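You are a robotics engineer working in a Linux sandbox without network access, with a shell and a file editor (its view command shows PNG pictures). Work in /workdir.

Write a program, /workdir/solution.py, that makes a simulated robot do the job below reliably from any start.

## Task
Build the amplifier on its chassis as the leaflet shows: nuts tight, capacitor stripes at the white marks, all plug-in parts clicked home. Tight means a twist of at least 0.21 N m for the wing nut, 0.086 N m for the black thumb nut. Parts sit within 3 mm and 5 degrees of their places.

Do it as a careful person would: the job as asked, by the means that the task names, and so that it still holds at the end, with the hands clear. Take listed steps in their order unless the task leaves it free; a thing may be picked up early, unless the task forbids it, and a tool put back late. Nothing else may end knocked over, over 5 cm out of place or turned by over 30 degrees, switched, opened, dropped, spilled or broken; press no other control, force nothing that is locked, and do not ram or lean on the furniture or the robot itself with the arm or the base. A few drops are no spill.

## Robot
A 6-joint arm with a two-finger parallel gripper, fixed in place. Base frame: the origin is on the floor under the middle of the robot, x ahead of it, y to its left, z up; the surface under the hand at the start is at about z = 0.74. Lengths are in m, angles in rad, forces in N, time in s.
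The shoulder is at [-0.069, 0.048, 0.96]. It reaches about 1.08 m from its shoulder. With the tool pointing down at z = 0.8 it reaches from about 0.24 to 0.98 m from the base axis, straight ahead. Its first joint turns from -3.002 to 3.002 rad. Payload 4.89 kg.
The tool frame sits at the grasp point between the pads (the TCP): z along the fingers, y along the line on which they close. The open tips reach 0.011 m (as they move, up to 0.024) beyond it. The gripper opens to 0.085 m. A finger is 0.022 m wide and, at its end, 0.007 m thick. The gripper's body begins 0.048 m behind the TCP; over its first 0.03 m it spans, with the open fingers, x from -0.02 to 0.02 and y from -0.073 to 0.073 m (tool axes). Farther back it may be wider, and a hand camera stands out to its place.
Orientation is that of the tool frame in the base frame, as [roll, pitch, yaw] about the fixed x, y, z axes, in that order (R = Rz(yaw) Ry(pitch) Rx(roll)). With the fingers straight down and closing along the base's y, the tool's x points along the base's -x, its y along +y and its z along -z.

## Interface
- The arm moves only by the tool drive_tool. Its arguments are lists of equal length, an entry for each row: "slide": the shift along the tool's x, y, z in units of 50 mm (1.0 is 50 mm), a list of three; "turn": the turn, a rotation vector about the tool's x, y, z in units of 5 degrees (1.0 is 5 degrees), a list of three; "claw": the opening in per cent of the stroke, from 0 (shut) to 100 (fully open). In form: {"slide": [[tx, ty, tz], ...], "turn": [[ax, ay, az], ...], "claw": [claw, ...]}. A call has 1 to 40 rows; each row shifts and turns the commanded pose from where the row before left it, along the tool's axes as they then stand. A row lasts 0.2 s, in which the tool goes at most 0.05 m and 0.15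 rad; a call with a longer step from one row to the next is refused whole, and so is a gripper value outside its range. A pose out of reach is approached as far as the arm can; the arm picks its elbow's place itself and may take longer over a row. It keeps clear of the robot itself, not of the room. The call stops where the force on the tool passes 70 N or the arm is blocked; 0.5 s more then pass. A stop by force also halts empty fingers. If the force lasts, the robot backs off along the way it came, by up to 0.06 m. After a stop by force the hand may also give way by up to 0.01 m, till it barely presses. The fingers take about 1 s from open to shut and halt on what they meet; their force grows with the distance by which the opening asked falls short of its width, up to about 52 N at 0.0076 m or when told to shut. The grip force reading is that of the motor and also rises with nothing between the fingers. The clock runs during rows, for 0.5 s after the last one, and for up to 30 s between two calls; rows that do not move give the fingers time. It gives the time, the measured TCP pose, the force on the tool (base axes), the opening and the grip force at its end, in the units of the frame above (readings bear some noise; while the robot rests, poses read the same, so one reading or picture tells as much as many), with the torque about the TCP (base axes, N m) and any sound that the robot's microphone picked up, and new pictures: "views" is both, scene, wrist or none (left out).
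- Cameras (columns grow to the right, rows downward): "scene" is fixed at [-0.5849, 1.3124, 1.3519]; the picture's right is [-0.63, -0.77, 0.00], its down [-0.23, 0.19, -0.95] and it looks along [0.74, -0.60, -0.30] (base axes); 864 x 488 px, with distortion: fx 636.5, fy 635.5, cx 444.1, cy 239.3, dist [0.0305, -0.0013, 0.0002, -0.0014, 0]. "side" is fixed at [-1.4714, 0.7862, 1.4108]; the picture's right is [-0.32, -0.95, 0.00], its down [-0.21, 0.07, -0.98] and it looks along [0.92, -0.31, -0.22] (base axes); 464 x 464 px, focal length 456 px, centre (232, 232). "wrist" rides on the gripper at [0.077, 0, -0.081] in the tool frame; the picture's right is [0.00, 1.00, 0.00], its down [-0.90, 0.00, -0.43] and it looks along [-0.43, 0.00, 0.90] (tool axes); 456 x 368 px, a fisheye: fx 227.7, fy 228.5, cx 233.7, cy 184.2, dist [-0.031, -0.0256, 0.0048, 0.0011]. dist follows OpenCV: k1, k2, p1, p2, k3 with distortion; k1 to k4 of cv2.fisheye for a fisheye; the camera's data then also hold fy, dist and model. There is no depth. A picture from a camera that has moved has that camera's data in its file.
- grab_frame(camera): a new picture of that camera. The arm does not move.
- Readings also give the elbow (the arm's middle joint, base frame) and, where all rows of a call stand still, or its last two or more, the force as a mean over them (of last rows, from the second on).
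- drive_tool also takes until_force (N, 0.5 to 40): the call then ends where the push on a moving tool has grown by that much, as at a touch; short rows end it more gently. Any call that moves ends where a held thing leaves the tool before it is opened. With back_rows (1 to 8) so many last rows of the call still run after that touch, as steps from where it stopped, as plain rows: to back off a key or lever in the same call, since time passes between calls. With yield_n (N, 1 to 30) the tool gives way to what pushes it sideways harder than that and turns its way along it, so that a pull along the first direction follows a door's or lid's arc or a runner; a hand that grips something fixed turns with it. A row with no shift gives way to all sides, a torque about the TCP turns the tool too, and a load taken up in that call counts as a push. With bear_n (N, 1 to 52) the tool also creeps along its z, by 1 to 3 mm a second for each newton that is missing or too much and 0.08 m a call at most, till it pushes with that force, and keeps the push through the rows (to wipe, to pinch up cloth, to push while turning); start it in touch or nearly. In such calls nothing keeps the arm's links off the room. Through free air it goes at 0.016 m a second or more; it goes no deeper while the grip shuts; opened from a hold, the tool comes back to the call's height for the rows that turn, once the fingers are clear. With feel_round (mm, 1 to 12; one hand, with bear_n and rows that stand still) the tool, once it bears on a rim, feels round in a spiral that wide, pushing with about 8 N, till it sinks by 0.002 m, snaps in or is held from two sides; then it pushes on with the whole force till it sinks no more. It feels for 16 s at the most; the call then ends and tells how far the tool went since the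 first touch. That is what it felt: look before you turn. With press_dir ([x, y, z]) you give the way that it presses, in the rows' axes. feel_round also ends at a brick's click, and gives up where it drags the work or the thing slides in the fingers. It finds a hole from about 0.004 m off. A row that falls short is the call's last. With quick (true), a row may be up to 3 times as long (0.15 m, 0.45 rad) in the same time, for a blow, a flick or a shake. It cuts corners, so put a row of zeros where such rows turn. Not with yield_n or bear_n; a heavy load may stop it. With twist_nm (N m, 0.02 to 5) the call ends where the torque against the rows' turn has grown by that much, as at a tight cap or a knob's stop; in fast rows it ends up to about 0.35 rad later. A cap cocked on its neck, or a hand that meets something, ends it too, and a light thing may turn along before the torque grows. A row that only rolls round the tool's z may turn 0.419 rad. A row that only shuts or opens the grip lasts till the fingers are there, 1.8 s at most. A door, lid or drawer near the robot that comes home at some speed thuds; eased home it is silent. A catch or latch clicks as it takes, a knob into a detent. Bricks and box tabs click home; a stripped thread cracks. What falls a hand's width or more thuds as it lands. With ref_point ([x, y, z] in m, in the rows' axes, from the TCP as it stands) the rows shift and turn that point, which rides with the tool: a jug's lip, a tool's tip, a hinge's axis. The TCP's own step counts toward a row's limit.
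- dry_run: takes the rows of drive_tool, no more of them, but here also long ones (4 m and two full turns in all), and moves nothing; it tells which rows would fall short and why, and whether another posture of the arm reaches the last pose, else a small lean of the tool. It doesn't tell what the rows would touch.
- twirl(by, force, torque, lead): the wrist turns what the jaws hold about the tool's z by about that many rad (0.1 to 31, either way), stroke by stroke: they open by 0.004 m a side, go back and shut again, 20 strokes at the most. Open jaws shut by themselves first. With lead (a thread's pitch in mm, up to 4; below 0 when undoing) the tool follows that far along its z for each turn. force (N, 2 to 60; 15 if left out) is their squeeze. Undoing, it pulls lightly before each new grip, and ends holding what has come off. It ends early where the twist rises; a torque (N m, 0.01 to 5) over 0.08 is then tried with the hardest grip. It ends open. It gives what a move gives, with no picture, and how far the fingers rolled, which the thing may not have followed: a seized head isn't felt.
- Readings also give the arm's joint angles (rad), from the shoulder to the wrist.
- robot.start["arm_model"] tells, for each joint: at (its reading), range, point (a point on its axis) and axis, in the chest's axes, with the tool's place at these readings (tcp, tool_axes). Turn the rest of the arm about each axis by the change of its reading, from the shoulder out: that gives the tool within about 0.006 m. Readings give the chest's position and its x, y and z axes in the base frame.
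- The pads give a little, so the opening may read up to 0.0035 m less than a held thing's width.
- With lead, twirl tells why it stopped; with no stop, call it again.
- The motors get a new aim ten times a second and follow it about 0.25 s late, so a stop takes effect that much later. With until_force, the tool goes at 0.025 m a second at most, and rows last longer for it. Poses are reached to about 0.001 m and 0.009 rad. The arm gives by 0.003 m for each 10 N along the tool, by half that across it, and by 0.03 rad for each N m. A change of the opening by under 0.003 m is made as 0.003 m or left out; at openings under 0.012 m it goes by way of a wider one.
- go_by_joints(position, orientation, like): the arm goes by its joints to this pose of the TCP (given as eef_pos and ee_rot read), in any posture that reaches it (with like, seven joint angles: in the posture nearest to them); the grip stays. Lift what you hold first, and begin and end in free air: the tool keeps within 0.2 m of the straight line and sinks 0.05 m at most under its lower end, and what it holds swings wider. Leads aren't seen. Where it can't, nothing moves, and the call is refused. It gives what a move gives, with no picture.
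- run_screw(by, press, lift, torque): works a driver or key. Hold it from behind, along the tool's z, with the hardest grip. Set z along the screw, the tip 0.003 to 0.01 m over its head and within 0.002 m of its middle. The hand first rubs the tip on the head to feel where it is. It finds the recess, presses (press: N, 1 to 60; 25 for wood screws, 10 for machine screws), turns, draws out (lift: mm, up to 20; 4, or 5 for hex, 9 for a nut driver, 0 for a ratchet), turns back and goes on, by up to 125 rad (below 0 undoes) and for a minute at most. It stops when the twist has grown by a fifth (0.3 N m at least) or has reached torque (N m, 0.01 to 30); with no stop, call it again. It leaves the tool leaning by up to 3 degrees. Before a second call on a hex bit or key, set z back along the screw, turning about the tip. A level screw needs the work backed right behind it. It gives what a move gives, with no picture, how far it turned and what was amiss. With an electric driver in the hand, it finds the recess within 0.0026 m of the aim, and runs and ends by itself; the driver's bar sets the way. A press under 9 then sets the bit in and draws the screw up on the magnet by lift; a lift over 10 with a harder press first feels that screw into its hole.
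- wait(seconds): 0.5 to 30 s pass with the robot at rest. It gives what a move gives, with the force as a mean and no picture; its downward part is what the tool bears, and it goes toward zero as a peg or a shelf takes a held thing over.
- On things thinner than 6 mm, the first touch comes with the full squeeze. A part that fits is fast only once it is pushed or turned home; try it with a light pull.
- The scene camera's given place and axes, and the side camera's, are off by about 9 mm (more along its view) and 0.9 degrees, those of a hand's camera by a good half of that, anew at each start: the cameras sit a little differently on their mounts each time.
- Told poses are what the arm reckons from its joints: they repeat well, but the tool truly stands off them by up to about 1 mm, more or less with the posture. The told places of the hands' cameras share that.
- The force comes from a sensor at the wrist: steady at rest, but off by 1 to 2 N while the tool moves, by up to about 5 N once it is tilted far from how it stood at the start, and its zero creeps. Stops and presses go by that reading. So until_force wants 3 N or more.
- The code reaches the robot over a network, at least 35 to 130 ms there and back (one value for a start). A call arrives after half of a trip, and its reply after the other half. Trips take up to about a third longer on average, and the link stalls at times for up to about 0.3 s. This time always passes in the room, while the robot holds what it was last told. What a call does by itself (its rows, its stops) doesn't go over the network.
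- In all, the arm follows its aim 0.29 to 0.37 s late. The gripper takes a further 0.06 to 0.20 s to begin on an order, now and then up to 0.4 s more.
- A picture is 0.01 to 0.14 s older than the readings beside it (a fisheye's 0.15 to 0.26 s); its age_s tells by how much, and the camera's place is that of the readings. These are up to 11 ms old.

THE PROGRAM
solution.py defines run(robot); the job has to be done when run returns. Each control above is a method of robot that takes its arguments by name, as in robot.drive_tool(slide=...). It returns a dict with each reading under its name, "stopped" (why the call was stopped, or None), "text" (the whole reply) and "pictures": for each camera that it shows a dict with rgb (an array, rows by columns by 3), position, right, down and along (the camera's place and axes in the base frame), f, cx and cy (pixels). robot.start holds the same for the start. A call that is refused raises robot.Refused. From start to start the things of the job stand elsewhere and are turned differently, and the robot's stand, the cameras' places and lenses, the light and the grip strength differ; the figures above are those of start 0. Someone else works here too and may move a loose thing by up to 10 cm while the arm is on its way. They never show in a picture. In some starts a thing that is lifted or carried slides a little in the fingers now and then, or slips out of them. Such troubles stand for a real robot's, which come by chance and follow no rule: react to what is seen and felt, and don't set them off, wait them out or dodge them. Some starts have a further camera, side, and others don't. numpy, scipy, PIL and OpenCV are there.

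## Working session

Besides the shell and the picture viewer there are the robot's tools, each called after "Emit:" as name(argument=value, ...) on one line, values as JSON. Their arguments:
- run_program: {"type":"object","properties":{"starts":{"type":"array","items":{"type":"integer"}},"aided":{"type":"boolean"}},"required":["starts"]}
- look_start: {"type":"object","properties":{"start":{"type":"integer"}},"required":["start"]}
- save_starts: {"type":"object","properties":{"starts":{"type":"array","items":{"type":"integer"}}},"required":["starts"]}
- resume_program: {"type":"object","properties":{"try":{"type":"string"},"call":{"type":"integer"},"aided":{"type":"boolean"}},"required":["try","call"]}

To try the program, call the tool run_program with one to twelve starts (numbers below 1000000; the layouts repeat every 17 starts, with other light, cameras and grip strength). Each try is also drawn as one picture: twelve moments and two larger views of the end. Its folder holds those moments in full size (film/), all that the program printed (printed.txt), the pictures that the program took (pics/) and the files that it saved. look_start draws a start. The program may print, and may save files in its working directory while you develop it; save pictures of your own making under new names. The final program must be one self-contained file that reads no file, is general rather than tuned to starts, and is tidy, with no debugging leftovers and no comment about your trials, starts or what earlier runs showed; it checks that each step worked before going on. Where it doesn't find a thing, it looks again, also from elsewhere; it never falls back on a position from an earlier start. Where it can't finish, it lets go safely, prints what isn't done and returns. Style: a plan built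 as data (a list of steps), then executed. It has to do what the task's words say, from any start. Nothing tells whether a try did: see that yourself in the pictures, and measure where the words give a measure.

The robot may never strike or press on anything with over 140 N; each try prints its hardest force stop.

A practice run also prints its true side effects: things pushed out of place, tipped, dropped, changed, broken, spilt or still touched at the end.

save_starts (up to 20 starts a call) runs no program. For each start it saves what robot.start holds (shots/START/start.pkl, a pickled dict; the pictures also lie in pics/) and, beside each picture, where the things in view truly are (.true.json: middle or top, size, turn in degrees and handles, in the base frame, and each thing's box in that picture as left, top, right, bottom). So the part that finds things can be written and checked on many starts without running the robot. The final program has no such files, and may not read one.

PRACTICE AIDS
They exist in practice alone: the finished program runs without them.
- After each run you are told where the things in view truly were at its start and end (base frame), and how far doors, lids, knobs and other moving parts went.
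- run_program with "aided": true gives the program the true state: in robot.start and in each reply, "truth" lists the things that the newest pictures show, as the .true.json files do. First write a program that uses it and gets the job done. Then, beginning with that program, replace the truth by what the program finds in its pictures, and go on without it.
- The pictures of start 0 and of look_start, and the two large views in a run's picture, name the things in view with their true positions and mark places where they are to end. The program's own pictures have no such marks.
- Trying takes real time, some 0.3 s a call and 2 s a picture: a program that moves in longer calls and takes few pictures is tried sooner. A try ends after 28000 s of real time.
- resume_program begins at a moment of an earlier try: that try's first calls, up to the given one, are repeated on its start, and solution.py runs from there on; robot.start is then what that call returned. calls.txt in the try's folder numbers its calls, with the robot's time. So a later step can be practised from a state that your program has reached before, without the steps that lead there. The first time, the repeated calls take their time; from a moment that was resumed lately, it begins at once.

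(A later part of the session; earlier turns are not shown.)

```bash
cd /workdir && cat src/p50_find.py src/p60_world.py
```

```text
# ---------------------------------------------------------------- telling paints apart

def likelihoods(view, colours):
    """The log-likelihood of every paint (last axis) for a view's colours, over an unknown one's."""
    result = np.empty(colours.shape[:-1] + (len(COLOURS),), np.float32)
    burnt_out = (colours * view.tint > 247) @ [1, 2, 4]
    for pattern in np.unique(burnt_out):
        where = burnt_out == pattern
        some, doubt = colours[where], np.diag([4.5 + 14 * (pattern >> k & 1) for k in range(3)]) ** 2
        for k, colour in enumerate(0.9 * COLOURS):
            cover = 0.27 ** 2 * np.outer(colour, colour) + GLOSS[k] ** 2 + doubt
            misfit = (((some - colour) @ np.linalg.inv(cover)) * (some - colour)).sum(-1)
            result[where, k] = 13 - 4.5 * np.log1p(misfit / 6) - 0.5 * np.linalg.slogdet(cover)[1]
    return result


def likeliest_paints(view):
    """For every pixel its paint's number; -1 for an unknown one, HAND where nothing shows."""
    if view.paints is None:
        odds = likelihoods(view, view.image())
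        view.paints = np.where(odds.max(-1) > -0.5, odds.argmax(-1), -1)
        view.paints[view.paints == HAND] = BLACK
        bench = cv2.morphologyEx(np.uint8(view.paints == BENCH), cv2.MORPH_OPEN, np.ones((3, 3)))
        _, labels, stats, _ = cv2.connectedComponentsWithStats(bench, connectivity=4)
        view.paints[(view.paints == BENCH) & ((stats[labels, cv2.CC_STAT_AREA] < 1500) | (bench == 0))] = -1
        pixels = np.mgrid[:odds.shape[1], :odds.shape[0]].T
        fingers = trace([(finger_solids(view.gap), view.tool)], view.eye,
                        view.rays(pixels[::2, ::2].reshape(-1, 2)))[1] == HAND
        fingers = cv2.resize(np.uint8(fingers.reshape(pixels[::2, ::2].shape[:2])), odds.shape[1::-1])
        view.paints[~view.shows(pixels) | (cv2.dilate(fingers, np.ones((19, 19))) > 0)] = HAND
    return view.paints


def paints_at(view, points):
    paints = likeliest_paints(view)
    pixels = np.clip(np.rint(view.pixels(points)).astype(int), 0, np.array(paints.shape[::-1]) - 1)
    return paints[pixels[..., 1], pixels[..., 0]]


def paint_numbers(names):
    return [PAINT_NAMES.index(name) for name in names.split()]


# ---------------------------------------------------------------- recognising parts

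class Window:
    """The pixels of a view around a point, in which a thing of some radius is sought."""

    def __init__(self, view, point, radius, reach, around=()):
        self.view = view
        per_metre = view.focal[0] / length(point - view.eye)
        self.step = max(0.8, radius * per_metre / (18 if radius < 0.1 else 36))
        self.reach = int(reach * per_metre / self.step + 1)
        half = int(1.1 * radius * per_metre / self.step + 4) + self.reach
        pixels = view.pixels(point) + self.step * np.mgrid[-half:half + 1, -half:half + 1].T
        inner = (slice(self.reach, -self.reach),) * 2
        ways = view.rays(pixels)
        self.ways = ways[inner]
        hand = (finger_solids(view.gap), view.tool)
        behind = trace([hand, *around], view.eye, ways.reshape(-1, 3))[1].reshape(ways.shape[:2])
        shown = view.shows(pixels, 2) & (cv2.dilate(np.uint8(behind == HAND), np.ones((3, 3))) == 0)
        odds = likelihoods(view, view.sample(pixels, 1 if self.step < 2 else 2))
        self.paints = 1 / (1 + np.exp(np.maximum(odds.max(-1, keepdims=True), 0) - odds - 2))
        self.ground = np.maximum(np.take_along_axis(self.paints, behind[..., None], -1)[..., 0],
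                                 self.paints[..., [BENCH, WOOD]].max(-1))
        self.paints[~shown], self.ground[~shown] = 0.4, 0.7
        self.bare = np.float32(behind == BENCH)

    def match(self, kind, pose):
        """How alike the kind looks here, from 0 to 1, and the pose slid to where it does most."""
        depth, paint, _, _ = trace([(kind.solids, pose)], self.view.eye, self.ways.reshape(-1, 3))
        paint = np.where(np.isfinite(depth), paint, -1).reshape(self.ways.shape[:2])
        body = np.uint8(paint >= 0)
        if not body.any():
            return 0.0, pose

        def mean(picture, mask):
            return cv2.matchTemplate(np.ascontiguousarray(picture), np.float32(mask / mask.sum()),
                                     cv2.TM_CCORR)

        masks = {k: paint == k for k in np.unique(paint) if k >= 0}
        weights = {k: mask.sum() ** 0.6 for k, mask in masks.items()}
        inside = sum(weights[k] * mean(self.paints[..., k], mask) for k, mask in masks.items())
        own = self.paints[..., list(masks)].max(-1)
        outside = mean(np.maximum(self.ground * (1 - 0.6 * own * self.bare), 0.6 * (1 - own)),
                       cv2.dilate(body, np.ones((7, 7))) > body)
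        scores = inside / sum(weights.values()) * outside
        cell = np.array(np.unravel_index(scores.argmax(), scores.shape))
        middle = kind.middle_at(pose)
        there = self.view.pixels(middle) + (cell[::-1] - self.reach) * self.step
        return float(scores.max()), shift(*self.view.on_level(there, middle[2]) - middle) @ pose


def orientations(kind, stances):
    """A kind's orientations on a level, as far as they look different."""
    for stance in stances:
        twins = kind.twins if abs(stance[2, 2]) > 0.9 else 1 + kind.two_ended
        for yaw in np.arange(0, 360 / twins, 15):
            yield turn(yaw * DEG * Z) @ stance


def recognise(views, kind, point, level, reach, around=(), stances=None):
    """The score and pose of a kind that rests on a level, about where the first view sees a point.

    The first view proposes poses, and all views judge them.
    """
    view = views[0]
    window = Window(view, point, kind.radius, reach, around)
    found = []
    for orientation in orientations(kind, stances or kind.stances):
        height = kind.middle_at(kind.resting(orientation, point, level))[2]
        place = view.on_level(view.pixels(point), height)
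        found.append(window.match(kind, kind.resting(orientation, place, level)))
    found.sort(key=lambda match: -match[0])
    others = [Window(other, kind.middle_at(found[0][1]), 1.2 * kind.radius, 2 * MM, around)
              for other in views[1:]]
    return max(((np.mean([score] + [other.match(kind, pose)[0] for other in others]), pose)
                for score, pose in found[:12]), key=lambda match: match[0])


def best_views(views, point, count):
    """The nearest views that show a point well."""
    ring = point + 0.012 * np.array([X, -X, Y, -Y])
    good = [view for view in views if (paints_at(view, ring) != HAND).all()]
    return sorted(good, key=lambda view: length(view.eye - point))[:count]


def patches(view, kind, level):
    """The middles of a view's patches that have a kind's colours and could be of its size."""
    mask = np.isin(likeliest_paints(view), paint_numbers(kind.colours))
    _, _, stats, centres = cv2.connectedComponentsWithStats(np.uint8(mask))
    for (*_, wide, high, area), centre in zip(stats[1:], centres[1:]):
        point = view.on_level(centre, level + kind.middle[2])
        far = length(point - view.eye)
        across = 2 * kind.radius * view.focal[0] / far
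        if (view.eye[2] - level > 0.6 * far and area > max(6, 0.04 * across ** 2)
                and max(wide, high) < 1.4 * across + 4):
            yield point


def sightings(views, kind, level, wanted, around=()):
    """Scores and poses, best first, of what looks like a kind at the points that are wanted."""
    tried, found = [], []
    for point, view in sorted(((point, view) for view in views for point in patches(view, kind, level)
                               if wanted(point)), key=lambda pair: length(pair[0] - pair[1].eye)):
        if all(length((point - other)[:2]) > 0.7 * kind.radius + 0.004 for other in tried):
            tried.append(point)
            judges = [view] + [other for other in best_views(views, point, 3) if other is not view]
            found.append(recognise(judges[:3], kind, point, level, 0.5 * kind.radius, around))
    return sorted(found, key=lambda match: -match[0])


# ---------------------------------------------------------------- big things, seen from above

def level_cells(frame, low, high, pitch):
    xs, ys = (np.arange(a, b, pitch) for a, b in zip(low, high))
    return carry(frame, np.stack([*np.meshgrid(xs, ys), np.zeros((len(ys), len(xs)))], -1))


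def best_oblong(filled, bare, pitch, half, yaws, open_back=False):
    """The score, cell and yaw of the oblong that is best filled and has a bare rim round it."""
    reach = int((length(half) + 0.03) / pitch)
    offsets = np.mgrid[-reach:reach + 1, -reach:reach + 1].T * pitch
    found = []
    for yaw in yaws:
        local = offsets @ turn(yaw * Z)[:2, :2]
        beyond = (np.abs(local) - half).max(-1)
        rim = (beyond > 0.003) & (beyond < 0.025) & (local[..., 1] < (half[1] if open_back else 1))
        inside, rim = np.float32((beyond < 0) / (beyond < 0).sum()), np.float32(rim / rim.sum())
        score = (cv2.filter2D(np.float32(filled), -1, inside - rim)
                 * np.minimum(1, 2 * cv2.filter2D(np.float32(bare), -1, rim)))
        found.append((score.max(), np.unravel_index(score.argmax(), score.shape), yaw))
    return max(found)


def chassis_guess(view):
    """Where a view shows a blue-grey oblong of the chassis's size with wood round it, or None."""
    cells = level_cells(shift(*view.eye[:2], BENCH_HEIGHT + 0.012), (-0.65, -0.65), (0.65, 0.65), 0.005)
    paints = paints_at(view, cells)
    score, cell, yaw = best_oblong(np.isin(paints, paint_numbers('chassis grey steel navy blue fins')),
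                                   paints == BENCH, 0.005, (0.162, 0.082), np.arange(60) * 3 * DEG)
    return shift(*cells[cell][:2], BENCH_HEIGHT) @ turn(yaw * Z) if score > 0.45 else None


def fit_chassis(view, guess):
    stages = ((4, 5), (3, 4), (2, 3))
    return max((fit_pose([view], CHASSIS.solids, guess @ turn(yaw * Z), (0.03, 0.03) + ON_LEVEL[2:],
                         (), stages) for yaw in (0, math.pi)), key=lambda fit: fit[1])


class Relief:
    """How high unknown things may stand on the bench: all space that no view shows to be empty."""

    LOW, HIGH, PITCH = np.array([-0.85, -0.5]), np.array([0.9, 0.65]), 0.005

    def __init__(self, views, frame):
        self.frame = frame
        self.cells = level_cells(frame, self.LOW, self.HIGH, self.PITCH)
        paints = np.array([paints_at(view, self.cells) for view in views])
        seen, bare = (paints != HAND).sum(0), (paints == BENCH).sum(0)
        self.bare = bare > 0.2 * seen
        wide = cv2.morphologyEx(np.uint8(self.bare), cv2.MORPH_OPEN, np.ones((9, 9)))
        self.bench = cv2.fillConvexPoly(0 * wide, cv2.convexHull(cv2.findNonZero(wide)), 1) > 0
        covered = np.uint8(self.bench & ~self.bare & (seen > 1))
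        standing = cv2.morphologyEx(covered, cv2.MORPH_OPEN, np.ones((3, 3))) > 0
        self.heights = np.zeros(standing.shape, np.float32)
        for height in np.arange(0.01, 0.31, 0.01):
            self.heights[standing] = height
            paints = np.array([paints_at(view, self.cells[standing] + height * Z) for view in views])
            standing[standing] = (paints == BENCH).sum(0) < np.clip((paints != HAND).sum(0) / 3, 1, 2)

    def leaflet(self):
        """The pose of the leaflet that stands behind the frame's origin, or None."""
        behind = np.abs(carry(inverse(self.frame), self.cells)[..., 0]) < 0.45
        score, cell, yaw = best_oblong((self.heights > 0) & behind, self.bare, self.PITCH,
                                       (0.212, 0.07), np.arange(-40, 41, 1.5) * DEG, open_back=True)
        pose = self.frame @ turn(yaw * Z)
        pose[:3, 3] = self.cells[cell]
        return pose @ shift(0, -0.07, 0) if score > 0.65 else None

    def leave_out(self, kind, pose, margin):
        """Forgets what stands where a thing with its own model does."""
        corners = np.int32(np.rint(self.index(carry(pose, kind.corners))))
        mask = cv2.fillConvexPoly(np.zeros(self.heights.shape, np.uint8), cv2.convexHull(corners), 1)
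        self.heights[cv2.dilate(mask, np.ones((2 * int(margin / self.PITCH) + 1,) * 2)) > 0] = 0

    def index(self, points):
        return (carry(inverse(self.frame), points)[..., :2] - self.LOW) / self.PITCH

    def at(self, picture, points):
        cells = np.clip(np.rint(self.index(points)).astype(int), 0, np.array(picture.shape[::-1]) - 1)
        return picture[cells[..., 1], cells[..., 0]]
# ---------------------------------------------------------------- what is known to stand where

@dataclass(eq=False)
class Thing:
    kind: Kind
    pose: np.ndarray
    loose: bool = True

    @property
    def middle(self):
        return self.kind.middle_at(self.pose)

    def outline(self):
        return cv2.convexHull(np.float32(carry(self.pose, self.kind.corners)[:, :2]))

    def covers(self, point, margin):
        return cv2.pointPolygonTest(self.outline(), (float(point[0]), float(point[1])), True) > -margin


class World:
    """The things with a model, and the relief of all else."""

    FAR = 0.03

    def __init__(self):
        self.things = []
        self.relief = self.roofs = None

    def take_relief(self, relief):
        self.relief = relief
        self.roofs = [cv2.dilate(relief.heights, cv2.getStructuringElement(cv2.MORPH_ELLIPSE, (n, n)))
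                      for n in (3, 11, 21)]

    def scene(self, point, without=(), within=0.08):
        """The models that may show near a point."""
        return [(thing.kind.solids, thing.pose) for thing in self.things if thing not in without
                and length(thing.middle - point) < thing.kind.radius + within]

    def room(self, points, radii, without=(), only=None):
        """The room, up to FAR, that is left round each of some balls."""
        flat, radii = points.reshape(-1, 3), np.broadcast_to(radii, points.shape[:-1]).ravel()
        room = np.full(len(flat), self.FAR)
        if only is None:
            roof = 0 if self.relief is None else np.choose(
                np.digitize(radii, (0.008, 0.032)), [self.relief.at(r, flat) for r in self.roofs])
            room = np.minimum(room, flat[:, 2] - radii - BENCH_HEIGHT - roof)
        for thing in only or self.things:
            near = np.flatnonzero(np.linalg.norm(flat - thing.middle, axis=1)
                                  < thing.kind.radius + radii + self.FAR)
            if thing in without or not len(near):
                continue
            local = carry(inverse(thing.pose), flat[near])
            for solid in thing.kind.solids:
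                close = np.linalg.norm(local - solid.middle, axis=1) < solid.radius + radii[near] + room[near]
                if close.any():
                    some = near[close]
                    room[some] = np.minimum(room[some], solid.distance(local[close]) - radii[some])
        return room.reshape(points.shape[:-1])

    def free_distance(self, without):
        """For each cell of the relief, how far the nearest thing or edge of the bench is."""
        free = np.uint8(self.relief.bench & (self.relief.heights == 0))
        for thing in self.things:
            if thing not in without:
                corners = self.relief.index(carry(thing.pose, thing.kind.corners))
                cv2.fillConvexPoly(free, cv2.convexHull(np.int32(np.rint(corners))), 0)
        return cv2.distanceTransform(free, cv2.DIST_L2, 5) * self.relief.PITCH


# ---------------------------------------------------------------- planning grips and ways

HOVER = 0.045
LEAN_LIMIT = 62 * DEG


@dataclass
class Move:
    """A way to take a thing to a goal. hold is the tool's pose in the thing's frame."""
    cost: float
    hold: np.ndarray
    width: float
    opening: float
    source: np.ndarray
    goal: np.ndarray


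def lean_of(tool):
    return math.acos(np.clip(-tool[2, 2], -1, 1))


def grip_frames(kind, pose):
    """Each grip of a kind with each way to turn the finger tips, which stand at the grip's middle."""
    level = math.atan2(pose[2, 1], pose[2, 0]) if kind.cylinder and abs(pose[2, 2]) < 0.9 else 0
    for grip in kind.grips:
        spins = range(SPINS // kind.twins if kind.cylinder else 1)
        other = X if grip.axis[2] else Z
        for spin, sign, step in itertools.product(spins, (1, -1), range(1 if grip.axis[2] else 24)):
            frame = np.eye(4)
            frame[:3, :3] = np.array([np.cross(other, sign * grip.axis), sign * grip.axis, -other]).T
            spun = turn((level + spin * math.tau / SPINS) * Z)
            frame = spun @ shift(*grip.patch.mean(0)) @ frame @ turn(step * 15 * DEG * Y)
            yield grip, frame, carry(inverse(frame) @ spun, grip.patch)


def seatings(patch):
    """Where the tips may stand from a grip's middle, and how well the pads cover its faces there."""
    deepest = min(patch[:, 2].max() / MM + 5, 34 + patch[:, 2].min() / MM)
    places = np.array([(x, 0, z) for x in (0, -2, 2, -4, 4, -6, 6, -8, 8)
                       for z in np.arange(deepest, patch[:, 2].min() / MM + 1, -1.5)]) * MM
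    away = patch - places[:, None]
    cover = np.clip(np.minimum(0.011 - np.abs(away[..., 0]), -away[..., 2]) / 0.002, 0, 1).mean(1)
    worth = cover - 25 * np.abs(places[:, 0])
    return places[cover > 0.4], worth[cover > 0.4]


class Planner:
    def __init__(self, world, kinematics):
        self.world, self.kinematics = world, kinematics

    def body_balls(self, angles, extra=()):
        """Balls round the wrist, the forearm and the hand's body, and more in the tool's frame."""
        (elbow, end, root, centre), tool = self.kinematics.chain(angles)
        balls = np.vstack([HAND_BALLS, *extra])
        return np.vstack([np.c_[carry(tool, balls[:, :3]), balls[:, 3]], [*centre, 0.068], [*root, 0.068],
                          *[[*(end + (elbow - end) * k / 4), 0.066] for k in range(3)]])

    def body_room(self, postures, extra=(), without=()):
        balls = np.array([self.body_balls(angles, extra) for angles in postures])
        return self.world.room(balls[..., :3], balls[..., 3], without).min(1)

    def posture_cost(self, tool, without=()):
        """How awkward it is for the arm to come down to this pose; None where it cannot."""
        angles = self.kinematics.joints(tool, 0.12)
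        if angles is None or self.kinematics.joints(shift(0, 0, HOVER + 0.02) @ tool) is None:
            return None
        room = self.body_room([angles], without=without)[0]
        if room < 0 or abs(math.sin(angles[4])) < 0.35:
            return None
        return (0.3 * max(0, 1 - room / 0.015) + 0.3 * max(0, 0.6 - angles[2])
                + 0.01 * angles[5] ** 2 + 0.15 * lean_of(tool) ** 2)

    def seating_costs(self, thing, pose, tips, width, opening, places):
        """The cost of each place of the tips about a pose of the tips; inf where they do not fit."""
        tool = tips @ shift(0, 0, -tip_depth(width))
        cost = self.posture_cost(tool, [thing])
        if cost is None:
            return None
        opened = finger_points(opening)
        skin = np.vstack([opened, finger_points(width)])
        points = carry(tool, skin[None, :, :3] + places[:, None])
        room = self.world.room(points, skin[:, 3], [thing]).min(1)
        own = self.world.room(points[:, :len(opened)], opened[:, 3], only=[Thing(thing.kind, pose)]).min(1)
        return np.where(np.minimum(room, own) > 0, cost + 0.5 * np.maximum(0, 1 - room / 0.002), np.inf)

    def moves(self, thing, goals, leans=(0, LEAN_LIMIT)):
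        """Ways to take a thing to any of some poses, with a lean in a range there, best first."""
        kind, found, known = thing.kind, [], {}

        def cheapest(poses, limits, grip, frame, opening, places):
            options = []
            for pose in poses:
                tips = pose @ frame
                if abs(tips[2, 1]) < 0.4 and limits[0] <= lean_of(tips) <= limits[1]:
                    key = (grip, len(places), *np.round(tips[:3].ravel(), 4))
                    if key not in known:
                        known[key] = self.seating_costs(thing, pose, tips, grip.width, opening, places)
                    if known[key] is not None:
                        options.append((known[key] + 3 * abs(tips[2, 1]), pose))
            return options

        sources, goals = kind.same_as(thing.pose), [same for goal in goals for same in kind.same_as(goal)]
        for grip, frame, patch in grip_frames(kind, thing.pose):
            if not any(leans[0] <= lean_of(goal @ frame) <= leans[1] for goal in goals):
                continue
            places, worth = seatings(patch)
            opening = grip.width + 0.007
            starts = cheapest(sources, (0, LEAN_LIMIT), grip, frame, opening, places)
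            if not starts or np.isinf([cost for cost, _ in starts]).all():
                continue
            start_costs = np.array([cost for cost, _ in starts])
            for cost, goal in cheapest(goals, leans, grip, frame, opening, places):
                total = cost + start_costs.min(0) - worth
                best = total.argmin()
                if np.isfinite(total[best]):
                    hold = frame @ shift(*places[best] - tip_depth(grip.width) * Z)
                    found.append(Move(total[best], hold, grip.width, opening,
                                      starts[start_costs[:, best].argmin()][1], goal))
        return sorted(found, key=lambda move: move.cost)

    def spots(self, thing, towards, count=4):
        """Roomy places on the bench, well within reach, to put a thing down on its way."""
        relief, free = self.world.relief, self.world.free_distance([thing])
        cells = relief.cells[..., :2]
        out = np.linalg.norm(cells - self.kinematics.base[:2], axis=-1)
        way = np.linalg.norm(cells - thing.middle[:2], axis=-1) + np.linalg.norm(cells - towards[:2], axis=-1)
        worth = np.minimum(free, thing.kind.radius + 0.06) - 0.06 * way - np.maximum(0, np.abs(out - 0.6) - 0.14)
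        for _ in range(count):
            spot = cells.reshape(-1, 2)[worth.argmax()]
            worth[np.linalg.norm(cells - spot, axis=-1) < 0.09] = -1
            yield spot, free

    def resting_places(self, thing, stance, spot, free):
        """Poses of a thing in a stance on a spot that leave room round it."""
        kind = thing.kind
        low, high = kind.corners.min(0), kind.corners.max(0)
        box = np.stack(np.meshgrid(*np.linspace(low, high, 9).T), -1).reshape(-1, 3)
        twins = kind.twins if abs(stance[2, 2]) > 0.9 else 1
        poses = [kind.resting(turn(yaw * DEG * Z) @ stance, spot, BENCH_HEIGHT)
                 for yaw in np.arange(0, 360 / twins, 15 if twins == SPINS else 30)]
        return [pose for pose in poses if self.world.relief.at(free, carry(pose, box)).min() > 0.012]

    def way(self, start, goal, extra, without=()):
        """Legs of tool poses from one pose in the air to another, as low as is free; or None."""
        ends = [self.kinematics.joints(pose, -0.02) for pose in (start, goal)]
        if ends[0] is None or ends[1] is None:
            return None
        least = min(0.008, *self.body_room(ends, extra, without) - 0.001)
        lower, higher = sorted((start[2, 3], goal[2, 3]))
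        for level in [lower, *(higher + np.arange(0, 0.4, 0.025))]:
            lifted = [self.kinematics.raised(q, level - pose[2, 3]) for q, pose in zip(ends, (start, goal))]
            corners = [ends[0], *lifted, ends[1]]
            legs = [self.kinematics.between(a, b, 4) for a, b in zip(corners, corners[1:]) if length(a - b) > 1e-6]
            if all(self.body_room(leg, extra, without).min() >= least for leg in legs):
                return [[self.kinematics.chain(q)[1] for q in leg[3::4]] for leg in legs]
        return None
```

```bash
cd /workdir && cat solution.py dev/exp2.py dev/exp.py dev/lib.py dev/t_find.py dev/t_plan.py dev/survey.py dev/par.sh
```

```text
import sys; sys.path.insert(0,'/workdir/dev')
from exp2 import *
def run(robot):
    h=H(robot,3); a=h.a; a.follow([up(a.pose,HIGH-a.pose[2,3])])
    print(list(a.reply))
    for kind,z,hh in ((PAD,8,47),(RING,12,43),(DISC,42,13)):
        t=h.get(kind); m=h.take(t,lambda:[h.chassis.pose@shift(-.118,0,z*MM)],(0,.02)); goal=h.hover(m.goal,h.chassis,hh*MM+.008)
        t0=a.reply['clock']; a.go_exactly(up(goal@h.hold,hh*MM)); print('exact took',a.reply['clock']-t0,f3(as_six(inverse(a.aim)@a.pose),1e3))
        a.follow([up(goal@h.hold,.003)],until_force=5,pace=.004); print(a.reply['text'][:300] if a.stopped else 'down')
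        f=h.probe(goal,.003,5); h.release(ease=f); t.loose=False; t.pose=goal; h.snap('done')
    t=h.get(WING_NUT); h.stand(t,t.middle); h.state('wing')
from exp import *
B=lambda x,y,z,R=UPRIGHT:shift((47+x)*MM,y*MM,(20+z)*MM)@R
def up(P,h): return shift(0,0,h)@P
def f3(x,k=1): return np.round(np.array(x)*k,1).tolist()
class H:
    def __init__(s,robot,start):
        s.r=robot; s.a=Arm(robot); s.w,s.C=world_of(start); s.a.lens.error=pickle.load(open(f'/workdir/data/{start}/cal.pkl','rb'))[1]
        s.p=Planner(s.w,kin(start)); s.a.kinematics=s.p.kinematics; s.held=None; s.n=0; s.chassis=s.w.things[0]
    def state(s,name): pickle.dump(([(t.kind.name,t.pose,t.loose) for t in s.w.things],s.a.aim,s.a.claw,s.held and s.w.things.index(s.held),getattr(s,'hold',None)),open(f'/workdir/data/st_{name}.pkl','wb')); print('state',name,'clock',s.a.reply['clock'])
    def load(s,name):
        T,s.a.aim,s.a.claw,h,s.hold=pickle.load(open(f'/workdir/data/st_{name}.pkl','rb')); s.w.things=[Thing(KINDS[n],P,l) for n,P,l in T]; s.held=h and s.w.things[h]; s.chassis=s.w.things[0]
    def get(s,kind,loose=True): return [t for t in s.w.things if t.kind is kind and t.loose==loose][0]
    def travel(s,goal,rest=2):
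        extra=[finger_balls(s.a.gap)]
        if s.held: c=carry(inverse(s.hold),s.held.kind.corners); extra.append(np.c_[c,np.full(len(c),.004)])
        legs=s.p.way(s.a.aim,goal,extra,[s.held]); assert legs is not None
        ok=s.a.follow([p for leg in legs for p in leg+leg[-1:]],rest=rest)
        if not ok: print('STOPPED',s.a.stopped)
    def snap(s,name,kind=None,P=None,around=()):
        v=s.a.look(); s.n+=1; keep(v,f'{s.n:02d}_{name}',mount=s.a.lens.error); return v
    def draw(s,v,kind,P,around=(),name=''): cv2.imwrite(f'o{s.n:02d}_{name}.png',overlay(v,kind.solids,P,around,label=name))
    def look_at(s,pt,d=.165):
        best=[]; q0=s.a.kinematics.joints(s.a.aim,-.1)
        for yaw in np.arange(0,360,30)*DEG:
            for lean in (0,.35,.7):
                T=pointing_down([0,0,0],yaw,lean); T=shift(*(pt-carry(T,place_of(CAMERA_IN_TOOL)+d*np.array([-.35,0,.937]))))@T
                q=s.a.kinematics.joints(T,.1)
                if q is not None and s.p.body_room([q],[finger_balls(.085)])[0]>.008: best.append((lean+.2*abs(q[5]),T))
        s.travel(min(best,key=lambda b:b[0])[1])
    def take(s,t,goals,leans=(0,LEAN_LIMIT),squeeze=0.02,pick=None):
        s.a.claw=100; s.look_at(t.middle,.165+.5*max(0,t.kind.radius-.03)); v=s.snap('see'); ar=s.w.scene(t.middle,[t])
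        t.pose,sc=fit_pose([v],t.kind.solids,t.pose,around=ar); s.draw(v,t.kind,t.pose,ar,'see')
        M=s.p.moves(t,goals(),leans); m=M[0] if pick is None else [m for m in M if pick(m)][0]; t.pose=m.source
        s.a.claw=100*m.opening/STROKE; s.travel(up(m.source@m.hold,HOVER)); v2=s.snap('hover')
        P,sc2=fit_pose([v,v2],t.kind.solids,t.pose,around=ar); d=place_of(P)-place_of(t.pose); t.pose=P
        T=P@m.hold; s.a.go_exactly(up(T,.03)); s.a.follow([up(T,.004)]); s.a.follow([T],pace=.002,rest=2); f0=s.a.force
        s.a.grip(max(0,m.width-squeeze)); s.a.follow([],rest=2,loaded=True); f1=s.a.force
        s.hold=inverse(t.pose)@s.a.pose; s.held=t
        v=s.snap('held'); P2,sc3=fit_pose([v],t.kind.solids,t.pose,(.002,.002,1e-4,.01,.01,.05),around=ar); s.draw(v,t.kind,P2,ar,'held')
        print(t.kind.name,'scores',f3([sc,sc2,sc3],100),'hover d',f3(d,1e3),'lean',round(lean_of(T)/DEG),'gap',s.a.gap,'F',f3(f0),f3(f1),'closing moved',f3(as_six(inverse(t.pose)@P2)[:3],1e3))
        s.hold=inverse(P2)@s.a.pose
        s.a.follow([up(s.a.aim,.004)],pace=.002); s.a.follow([up(s.a.aim,HOVER)]); return m
    def inhand(s,v):
        t=s.held; P=v.tool@inverse(s.hold); ar=s.w.scene(place_of(P),[t],.15)
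        P2,sc=fit_pose([v],t.kind.solids,P,(.002,.0005,.0005,.005,.03,.01),ar,axes=v.tool[:3,:3]); s.draw(v,t.kind,P2,ar,'inhand')
        print('  in hand',f3(v.tool[:3,:3].T@(t.kind.middle_at(P2)-t.kind.middle_at(P)),1e3),f3(as_six(inverse(P)@P2)[3:],1/DEG),round(sc,2)); s.hold=inverse(P2)@v.tool; return P2
    def hover(s,goal,base,h):
        "goal: pose now; base thing gets refitted"
        rel=inverse(base.pose)@goal; s.travel(up(goal@s.hold,h+.012)); s.a.follow([up(goal@s.hold,h)],rest=3); v=s.snap('over'); P=s.inhand(v)
        ar=s.w.scene(base.middle,[s.held,base],.2)+[(s.held.kind.solids,P)]
        Pb,sc=fit_pose([v],base.kind.solids,base.pose,around=ar); s.draw(v,base.kind,Pb,ar,'base')
        print('  base moved',f3(place_of(Pb@rel)-place_of(goal),1e3),round(sc,2)); base.pose=Pb; return Pb@rel
    def probe(s,goal,h,lim=40,over=.02,step=.001):
        s.a.go_exactly(up(goal@s.hold,h)); s.a.follow([],rest=3); f0=s.a.force; log=[]
        for k in range(int((h+over)/step)):
            s.a.follow([up(s.a.aim,-step)],rest=3,loaded=True); f=s.a.force-f0; z=(s.a.pose@inverse(s.hold))[2,3]-goal[2,3]
            snd=s.a.reply.get('sound'); log.append(f'{z*1e3:.1f}:{f[2]:.0f}'+(f'({f[0]:.0f},{f[1]:.0f})' if length(f[:2])>2 else '')+(f'[{snd}]' if snd else ''))
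            if f[2]>lim or s.a.stopped: break
        print('  probe',' '.join(log),s.a.stopped or ''); return f[2]
    def release(s,open_by=.007,ease=0.):
        t=s.held; t.pose=s.a.pose@inverse(s.hold)
        if ease>3: s.a.follow([up(s.a.aim,(ease-2)*.0003)],rest=1,loaded=True)
        s.a.grip(s.a.gap+open_by); s.held=None; s.a.follow([up(s.a.aim,.004)],pace=.002); s.a.follow([up(s.a.aim,HOVER)],rest=2)
    def stand(s,t,near):
        def goals():
            spot,free=next(s.p.spots(t,near)); return s.p.resting_places(t,UPRIGHT,spot,free)
        m=s.take(t,goals); s.travel(up(m.goal@s.hold,HOVER)); s.inhand(s.snap('stand')); f=s.probe(m.goal,.003,lim=2.5,over=.003); s.release(); t.pose=m.goal
    def fit(s,t,seat,base,h,lim=40,leans=(0,.02),release=True,pre=0,**k):
        m=s.take(t,lambda:[up(base.pose@seat,pre)],leans,**k); goal=s.hover(up(m.goal,-pre),base,max(h,.02))
        f=s.probe(goal,h,lim)
        if release: s.release(ease=f); t.loose=False; s.snap('done')
        return goal
from lib import *
def keep(v,name,**k):
    pic=dict(rgb=v.raw,position=place_of(v.told),right=v.told[:3,0],down=v.told[:3,1],along=v.told[:3,2],f=v.focal[0],fy=v.focal[1],cx=v.centre[0],cy=v.centre[1],dist=v.bend[3::-1])
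    pickle.dump(dict(pic=pic,gap=v.gap,**k),open(name+'.pkl','wb'))
def go(a,P,rest=2,**k):
    if a.kinematics.joints(P) is None: print('unreachable',place_of(P)); return False
    return a.follow(a.kinematics.between(a.aim,P),rest=rest,**k)
def over(pt,h,yaw,lean=0,back=0.0):
    "camera h above pt"
    P=pointing_down([0,0,0],yaw,lean); return shift(*(np.array(pt)+[0,0,h]-back*np.array([np.cos(yaw),np.sin(yaw),0])-carry(P,place_of(CAMERA_IN_TOOL))))@P
def find_chassis(a):
    a.follow([shift(0,0,HIGH-a.pose[2,3])@a.pose])
    for az in (35,-15,80,-60):
        go(a,pointing_down([.06+.5*np.cos(az*DEG),.5*np.sin(az*DEG),HIGH],az*DEG)); v=a.look()
        g=chassis_guess(v)
        if g is None: continue
        az2=heading(place_of(g)); go(a,over(place_of(g),.4,az2,0,.08)); v2=a.look()
        g=chassis_guess(v2)
        if g is None: continue
        P,s=fit_chassis(v2,g)
        if s>.1: return P,v2
def calibrate(a,C,v0):
    yaw=heading(C[:3,1]); V=[v0]
    for x,y,h,dy,lean in ((0,-.02,.2,0,0),(.07,0,.17,1.5,0),(-.07,0,.17,-1.5,0),(0,-.13,.15,0,.5),(0.0,0,.19,2.2,-.3),(0,0,.19,-2.2,-.3)):
        P=over(carry(C,[x,y,0]),h,yaw+dy,lean,.03)
        if go(a,P): V.append(a.look())
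    C,=fit_lens(a.lens,[(V,CHASSIS.solids,C)]); print('mount',as_six(a.lens.error),'chassis',as_six(C),[round(Edges(v,CHASSIS.solids,C).score(),2) for v in V])
    return C,V
"""loads the source parts into one namespace"""
import glob as _g, pickle, sys, os, time, json
for _f in sorted(_g.glob('/workdir/src/p*.py')):
    exec(compile(open(_f).read(),_f,'exec'))
np.set_printoptions(precision=4,suppress=True,linewidth=170)
def loadv(f,lens,gap=0.085):
    d=pickle.load(open(f,'rb')); v=View(d['pic'],lens,d.get('gap',gap)); v.d=d; v.name=os.path.basename(f)[:-4]; return v
def grid(T,k):
    T=list(T); h=max(t.shape[0] for t in T); w=max(t.shape[1] for t in T)
    T=[np.pad(t,((0,h-t.shape[0]),(0,w-t.shape[1]),(0,0))) for t in T]
    while len(T)%k: T.append(T[0]*0)
    return np.vstack([np.hstack(T[i:i+k]) for i in range(0,len(T),k)])
def overlay(v,solids,pose,around=(),size=420,gamma=.75,box=None,label=None,dots=True):
    e=Edges(v,solids,pose,around,spacing=1.3)
    px=e.pixels if len(e.pixels) else v.pixels(place_of(pose))[None]
    c=(px.min(0)+px.max(0))/2; h=(px.max(0)-px.min(0)).max()/2+10
    if box is not None: c,h=box
    k=size/(2*h); M=np.array([[k,0,size/2-k*c[0]],[0,k,size/2-k*c[1]]])
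    im=cv2.warpAffine(v.raw[...,::-1].copy(),M,(size,size),flags=cv2.INTER_CUBIC)
    im=(255*(im/255.)**gamma).astype(np.uint8)
    if len(e.pixels) and dots:
        s=e.support(np.zeros(len(e.pixels)))
        for p,q in zip(e.pixels,s):
            cv2.circle(im,tuple(int(a) for a in np.rint((M@np.r_[p,1])*8)),6,(0,255,0) if q>.2 else (0,255,255) if q>-.2 else (255,0,255),-1,cv2.LINE_AA,3)
    cv2.putText(im,f'{label or getattr(v,"name","")} {e.score():.2f}',(3,14),0,.5,(255,255,255),1,cv2.LINE_AA)
    return im
def save(name,im): cv2.imwrite(f'/workdir/pics/{name}.png',im)
def fitdims(build,dims,views,pose,lens,fixed=(),cam=False,posedof=(1,1,0,0,0,1),iters=((2,4),(1,3),(1,2),(1,2)),perview=0.0003,around=(),sig=2.0):
    """dims: dict of mm values. Fits dims, pose and optionally the mount."""
    names=[k for k in dims if k not in fixed]; dims=dict(dims); nv=len(views); off=np.zeros((nv,3))
    for scale,reach in iters:
        S=build(**dims); E=[];J=[]
        pert=[build(**{**dims,k:dims[k]+1e-4}) for k in names]
        for vi,v in enumerate(views):
            P=shift(*off[vi])@pose
            e=Edges(v,S,P,around,scale=scale,reach=reach,spacing=3.137); 
            if not len(e.points): continue
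            C=inverse(v.pose)@P; eye=carry(inverse(P),v.eye); cols=[]
            for Sp in pert:
                pts=np.vstack([s.edges(eye,e.step)[0] for s in Sp if s.sharp])
                if len(pts)!=len(e.all_points): cols.append(np.zeros(len(e.points))); continue
                cols.append(((v.project(carry(C,pts[e.kept]))-e.pixels)*e.across).sum(1)/1e-4)
            for a in np.eye(6): cols.append(e.predicted(inverse(v.pose)@turned_about(shift(*a[:3]*1e-6)@P,place_of(P),a[3:]*1e-6))/1e-6)
            for a in np.eye(6): cols.append(e.predicted(inverse(v.pose@nudge(a*1e-6))@P)/1e-6)
            B=np.zeros((len(e.points),3*nv))
            for k in range(3): B[:,3*vi+k]=cols[len(names)+k]
            E.append(e); J.append(np.c_[np.array(cols).T,B])
        lee=np.r_[np.full(len(names),sig),np.array(posedof)*[.01,.01,.01,.1,.1,.1]+1e-9,(np.array([.005]*3+[.02]*3) if cam else np.full(6,1e-9)),np.full(3*nv,perview+1e-9)]
        x=np.zeros(len(lee)); JJ=np.vstack(J); x0=np.r_[np.zeros(len(names)+12),off.ravel()]
        for slack in (2,1.2,.8,.5,.4,.4):
            F=[e.matches(j@x,slack) for e,j in zip(E,J)]
            r=(np.concatenate([f[0] for f in F])-JJ@x); w=np.concatenate([f[1] for f in F])/(1+(r/slack/scale)**2)/(.6*scale)**2
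            N=JJ.T@(JJ*w[:,None])+np.diag(lee**-2.); x=x+np.linalg.solve(N,JJ.T@(w*r)-(x+x0)/lee**2)
        n=len(names)
        for k,d in zip(names,x): dims[k]+=d
        pose=turned_about(shift(*x[n:n+3])@pose,place_of(pose)+x[n:n+3],x[n+3:n+6]); lens.error=lens.error@nudge(x[n+6:n+12]); off+=x[n+12:].reshape(-1,3)
    sd=np.sqrt(np.diag(np.linalg.inv(N)))
    print('rms',np.sqrt((w*r*r).sum()/w.sum()).round(3),'score',np.mean([e.score() for e in E]).round(2),'pose',as_six(pose),'mount',as_six(lens.error),'off sd mm',off.std(0)*1000)
    print(', '.join(f'{k}={dims[k]:.2f}'+(f'(±{s:.1f})' if s>.15 else '') for k,s in zip(names,sd)))
    return dims,pose,off
def ortho(v,pose,hx,hy,res,z=0):
    Xg,Yg=np.meshgrid(np.arange(-hx,hx,res),-np.arange(-hy,hy,res)-res*0)
    m=v.pixels(carry(pose,np.stack([Xg,Yg,Xg*0+z],-1))).astype(np.float32)
    return cv2.remap(v.raw[...,::-1].copy(),m[...,0],m[...,1],cv2.INTER_CUBIC)
def G(d): return type('o',(),d)
def loadp(f,lens,gap=0.085):
    d=json.load(open(f[:-4]+'.json')); d['rgb']=cv2.imread(f)[...,::-1].copy(); v=View(d,lens,gap); v.name=f.split('/')[-3][-7:]+'/'+f.split('/')[-1][:3]; return v
def survey(s):
    r=f'/workdir/data/{s}/'; lens=Lens(); C,lens.error=pickle.load(open(r+'cal.pkl','rb'))
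    return C,[loadv(f,lens) for f in sorted(_g.glob(r+'sv*.pkl'))],[loadv(f,lens) for f in sorted(_g.glob(r+'cal?.pkl'))],pickle.load(open(r+'truth.pkl','rb'))
TRUE={'rubber pad':PAD,'ring transformer':RING,'clamp disc':DISC,'green main board':BOARD,'wing nut':WING_NUT,'black thumb nut':THUMB_NUT,'yellow fuse cover':COVER,'blue relay':RELAY,'striped capacitor':CAPACITOR,'red amplifier card':CARD,'blue control board':CONTROL,'grey ribbed knob':GREY_KNOB,'orange ribbed knob':ORANGE_KNOB,'white ceramic fuse':FUSE,'disc rest':DISC_REST}
KINDS={k.name:k for k in list(globals().values()) if isinstance(k,Kind)}
def world_of(s):
    "world from the truth-seeded poses"
    C,V,K,truth=survey(s); V=V+K[:1]; w=World(); R=Relief(V,C); w.things=[Thing(CHASSIS,C,False),Thing(LEAFLET,R.leaflet(),False)]
    w.things+=[Thing(KINDS[n],P) for n,P in pickle.load(open('/workdir/dev/poses.pkl','rb'))[s] if n!='disc rest']
    F=sightings(V,CARD_RACK,.74,lambda p:length(p-carry(C,[.24,-.05,0]))<.06); w.things.append(Thing(CARD_RACK,F[0][1],False))
    for t in w.things: R.leave_out(t.kind,t.pose,.012 if t.kind not in (PAD,DISC) else .02)
    w.take_relief(R); return w,C
def kin(s=0): return Kinematics(pickle.load(open(f'/workdir/shots/{s}/start.pkl','rb')))
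from lib import *
BIG=[(BOARD,1,0),(PAD,1,.02),(DISC,1,.02),(RING,1,0),(COVER,1,0),(CONTROL,1,0),(CARD,2,0),(CAPACITOR,2,0),(CARD_RACK,1,0)]
SMALL=[(RELAY,1,0),(FUSE,2,.0103),(WING_NUT,1,0),(THUMB_NUT,2,0),(ORANGE_KNOB,1,0),(GREY_KNOB,2,0)]
for s in map(int,sys.argv[1:]):
    C,V,K,truth=survey(s); V=V+K[:1]; t0=time.time()
    R=Relief(V,C); L=R.leaflet(); known=[(CHASSIS,C)]+([(LEAFLET,L)] if L is not None else [])
    line=f'{s}: '; h0=R.heights.copy()
    def clear(p,known,m=.002):
        for k,P in known:
            if cv2.pointPolygonTest(cv2.convexHull(np.float32(carry(P,k.corners)[:,:2])),tuple(p[:2]),True)>-m: return False
        return True
    def wanted(p): return R.at(R.bench,p) and length(p[:2]-place_of(C)[:2])<.62 and clear(p,[q for q in known if q[0] is not CARD_RACK])
    for group in [[b] for b in BIG]+[SMALL]:
        F=sorted([(sc,kind,P) for kind,n,lev in group for sc,P in sightings(V,kind,.74+lev,wanted,[(CHASSIS.solids,C)])],key=lambda f:-f[0])
        taken=[]
        for sc,kind,P in F:
            if clear(kind.middle_at(P),[(k,p) for _,k,p in taken],.004) and wanted(kind.middle_at(P)): taken.append((sc,kind,P))
        for kind,n,lev in group:
            F=[(sc,P) for sc,k,P in taken if k is kind]
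            tr=[np.array(t['centre']) for t in truth if TRUE.get(t['name']) is kind]
            def ok(P): return not tr or min(length((kind.middle_at(P)-c)[:2]) for c in tr)<.008
            good=[f for f in F if ok(f[1])][:n]; bad=[f for f in F if not ok(f[1])] if tr else F[n:]
            if len(good)<len(tr) or (bad and good and bad[0][0]>good[-1][0]-.08 and len(tr) in (0,n)):
                line+=f"{kind.name[:6]} {'/'.join('%d'%(100*g[0]) for g in good)}({(int(100*bad[0][0]),carry(inverse(C),place_of(bad[0][1]))[:2].round(2).tolist()) if bad else ''}) "
            known+=[(kind,f[1]) for f in F[:n]]
    print(line,f'{time.time()-t0:.0f}s',flush=True)
    for k,P in known: R.leave_out(k,P,.012)
    im=cv2.applyColorMap(np.uint8(R.heights/.3*255),cv2.COLORMAP_JET); im[R.heights==0]=(200,200,200); im[(R.heights==0)&(h0>0)]=(120,120,120); im[~R.bench]=0
    for k,P in known: cv2.polylines(im,[cv2.convexHull(np.int32(np.rint(R.index(carry(P,k.corners)))))],True,(0,0,0))
    cv2.imwrite(f'/workdir/pics/rel{s:02d}.png',im[::-1])
from lib import *
B=lambda x,y,z,R=UPRIGHT:shift((47+x)*MM,y*MM,(20+z)*MM)@R
SEATS=[(PAD,shift(-.118,0,.008)),(RING,shift(-.118,0,.012)),(DISC,shift(-.118,0,.042)),(WING_NUT,shift(-.118,0,.049)),(BOARD,B(0,0,0)),(THUMB_NUT,B(-96,61,6)),(THUMB_NUT,B(96,-61,6)),
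 (FUSE,B(-50,-19,15,X_UP)),(FUSE,B(-50,-41,15,X_UP)),(RELAY,B(-66,28,2)),(COVER,B(-66,-30,2)),(CAPACITOR,B(-15,40,2)),(CAPACITOR,B(-15,-40,2)),(CARD,B(30,30,2)),(CARD,B(68,30,2)),(CONTROL,B(48,-34,2)),(GREY_KNOB,B(28,-34,22)),(GREY_KNOB,B(53,-34,22)),(ORANGE_KNOB,B(78,-34,22))]
def d(m): return f'c{m.cost:.2f} lean {lean_of(m.source@m.hold)/DEG:.0f}/{lean_of(m.goal@m.hold)/DEG:.0f} w{m.width*1e3:.0f} tip{(carry(m.hold,[0,0,tip_depth(m.width)])*1e3).round(1)}'
for s in map(int,sys.argv[1:]):
    w,C=world_of(s); p=Planner(w,kin(s)); print('==',s)
    for kind,S in SEATS:
        t=[t for t in w.things if t.kind is kind and t.loose]
        if not t: print(kind.name,'missing'); continue
        t=t[0]; t0=time.time(); leans=(0,LEAN_LIMIT) if kind in(CARD,BOARD) else (0,.01)
        M=p.moves(t,[C@S@turn(0*Z)],leans if leans[1]>.1 else (0,.02)); txt=''
        if not M:
            for st in (UPRIGHT,t.pose):
                for spot,free in p.spots(t,place_of(C@S)):
                    M=p.moves(t,p.resting_places(t,st,spot,free))
                    if M: break
                if M: break
            if M:
                txt=('stand ' if st is UPRIGHT else 'SHIFT ')+d(M[0]); t.pose=M[0].goal; M=p.moves(t,[C@S],leans if leans[1]>.1 else (0,.02))
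        print(f'{kind.name:16s}',txt,'|',d(M[0]) if M else 'NONE',f'{time.time()-t0:.1f}s',flush=True)
        t.pose=C@S; t.loose=False
import sys; sys.path.insert(0,'/workdir/dev')
from exp import *
def run(robot):
    a=Arm(robot); C,v=find_chassis(a); C,V=calibrate(a,C,v)
    for i,v in enumerate(V): keep(v,f'cal{i}')
    pickle.dump((C,a.lens.error),open('cal.pkl','wb'))
    a.follow([shift(0,0,1.0-a.pose[2,3])@a.pose])
    truth={}
    for i,(x,y) in enumerate([(-.4,-.15),(-.15,-.17),(.1,-.17),(.35,-.17),(.55,-.15),(.5,.08),(.3,.08),(0,0.02),(-.35,.05)]):
        p=carry(C,[x,y,0]); P=over(p,.33,heading(C[:3,1]))
        while a.kinematics.joints(P) is None and length(p[:2])>.5: p[:2]*=.98; P=over(p,.33,heading(C[:3,1]))
        if go(a,P):
            o=robot.grab_frame(camera='wrist'); keep(View(o['pictures']['wrist'],a.lens,a.gap),f'sv{i}')
            for t in o['truth']: truth[(t['name'],tuple(t['centre']))]=t
    pickle.dump(list(truth.values()),open('truth.pkl','wb')); print(len(truth))
cd /workdir/dev; export OMP_NUM_THREADS=1 OPENBLAS_NUM_THREADS=1
python $1 0 1 2 3 4 5 6 7 8 > /tmp/o1 2>&1 & python $1 9 10 11 12 13 14 15 16 > /tmp/o2 2>&1; wait; cat /tmp/o1 /tmp/o2
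```

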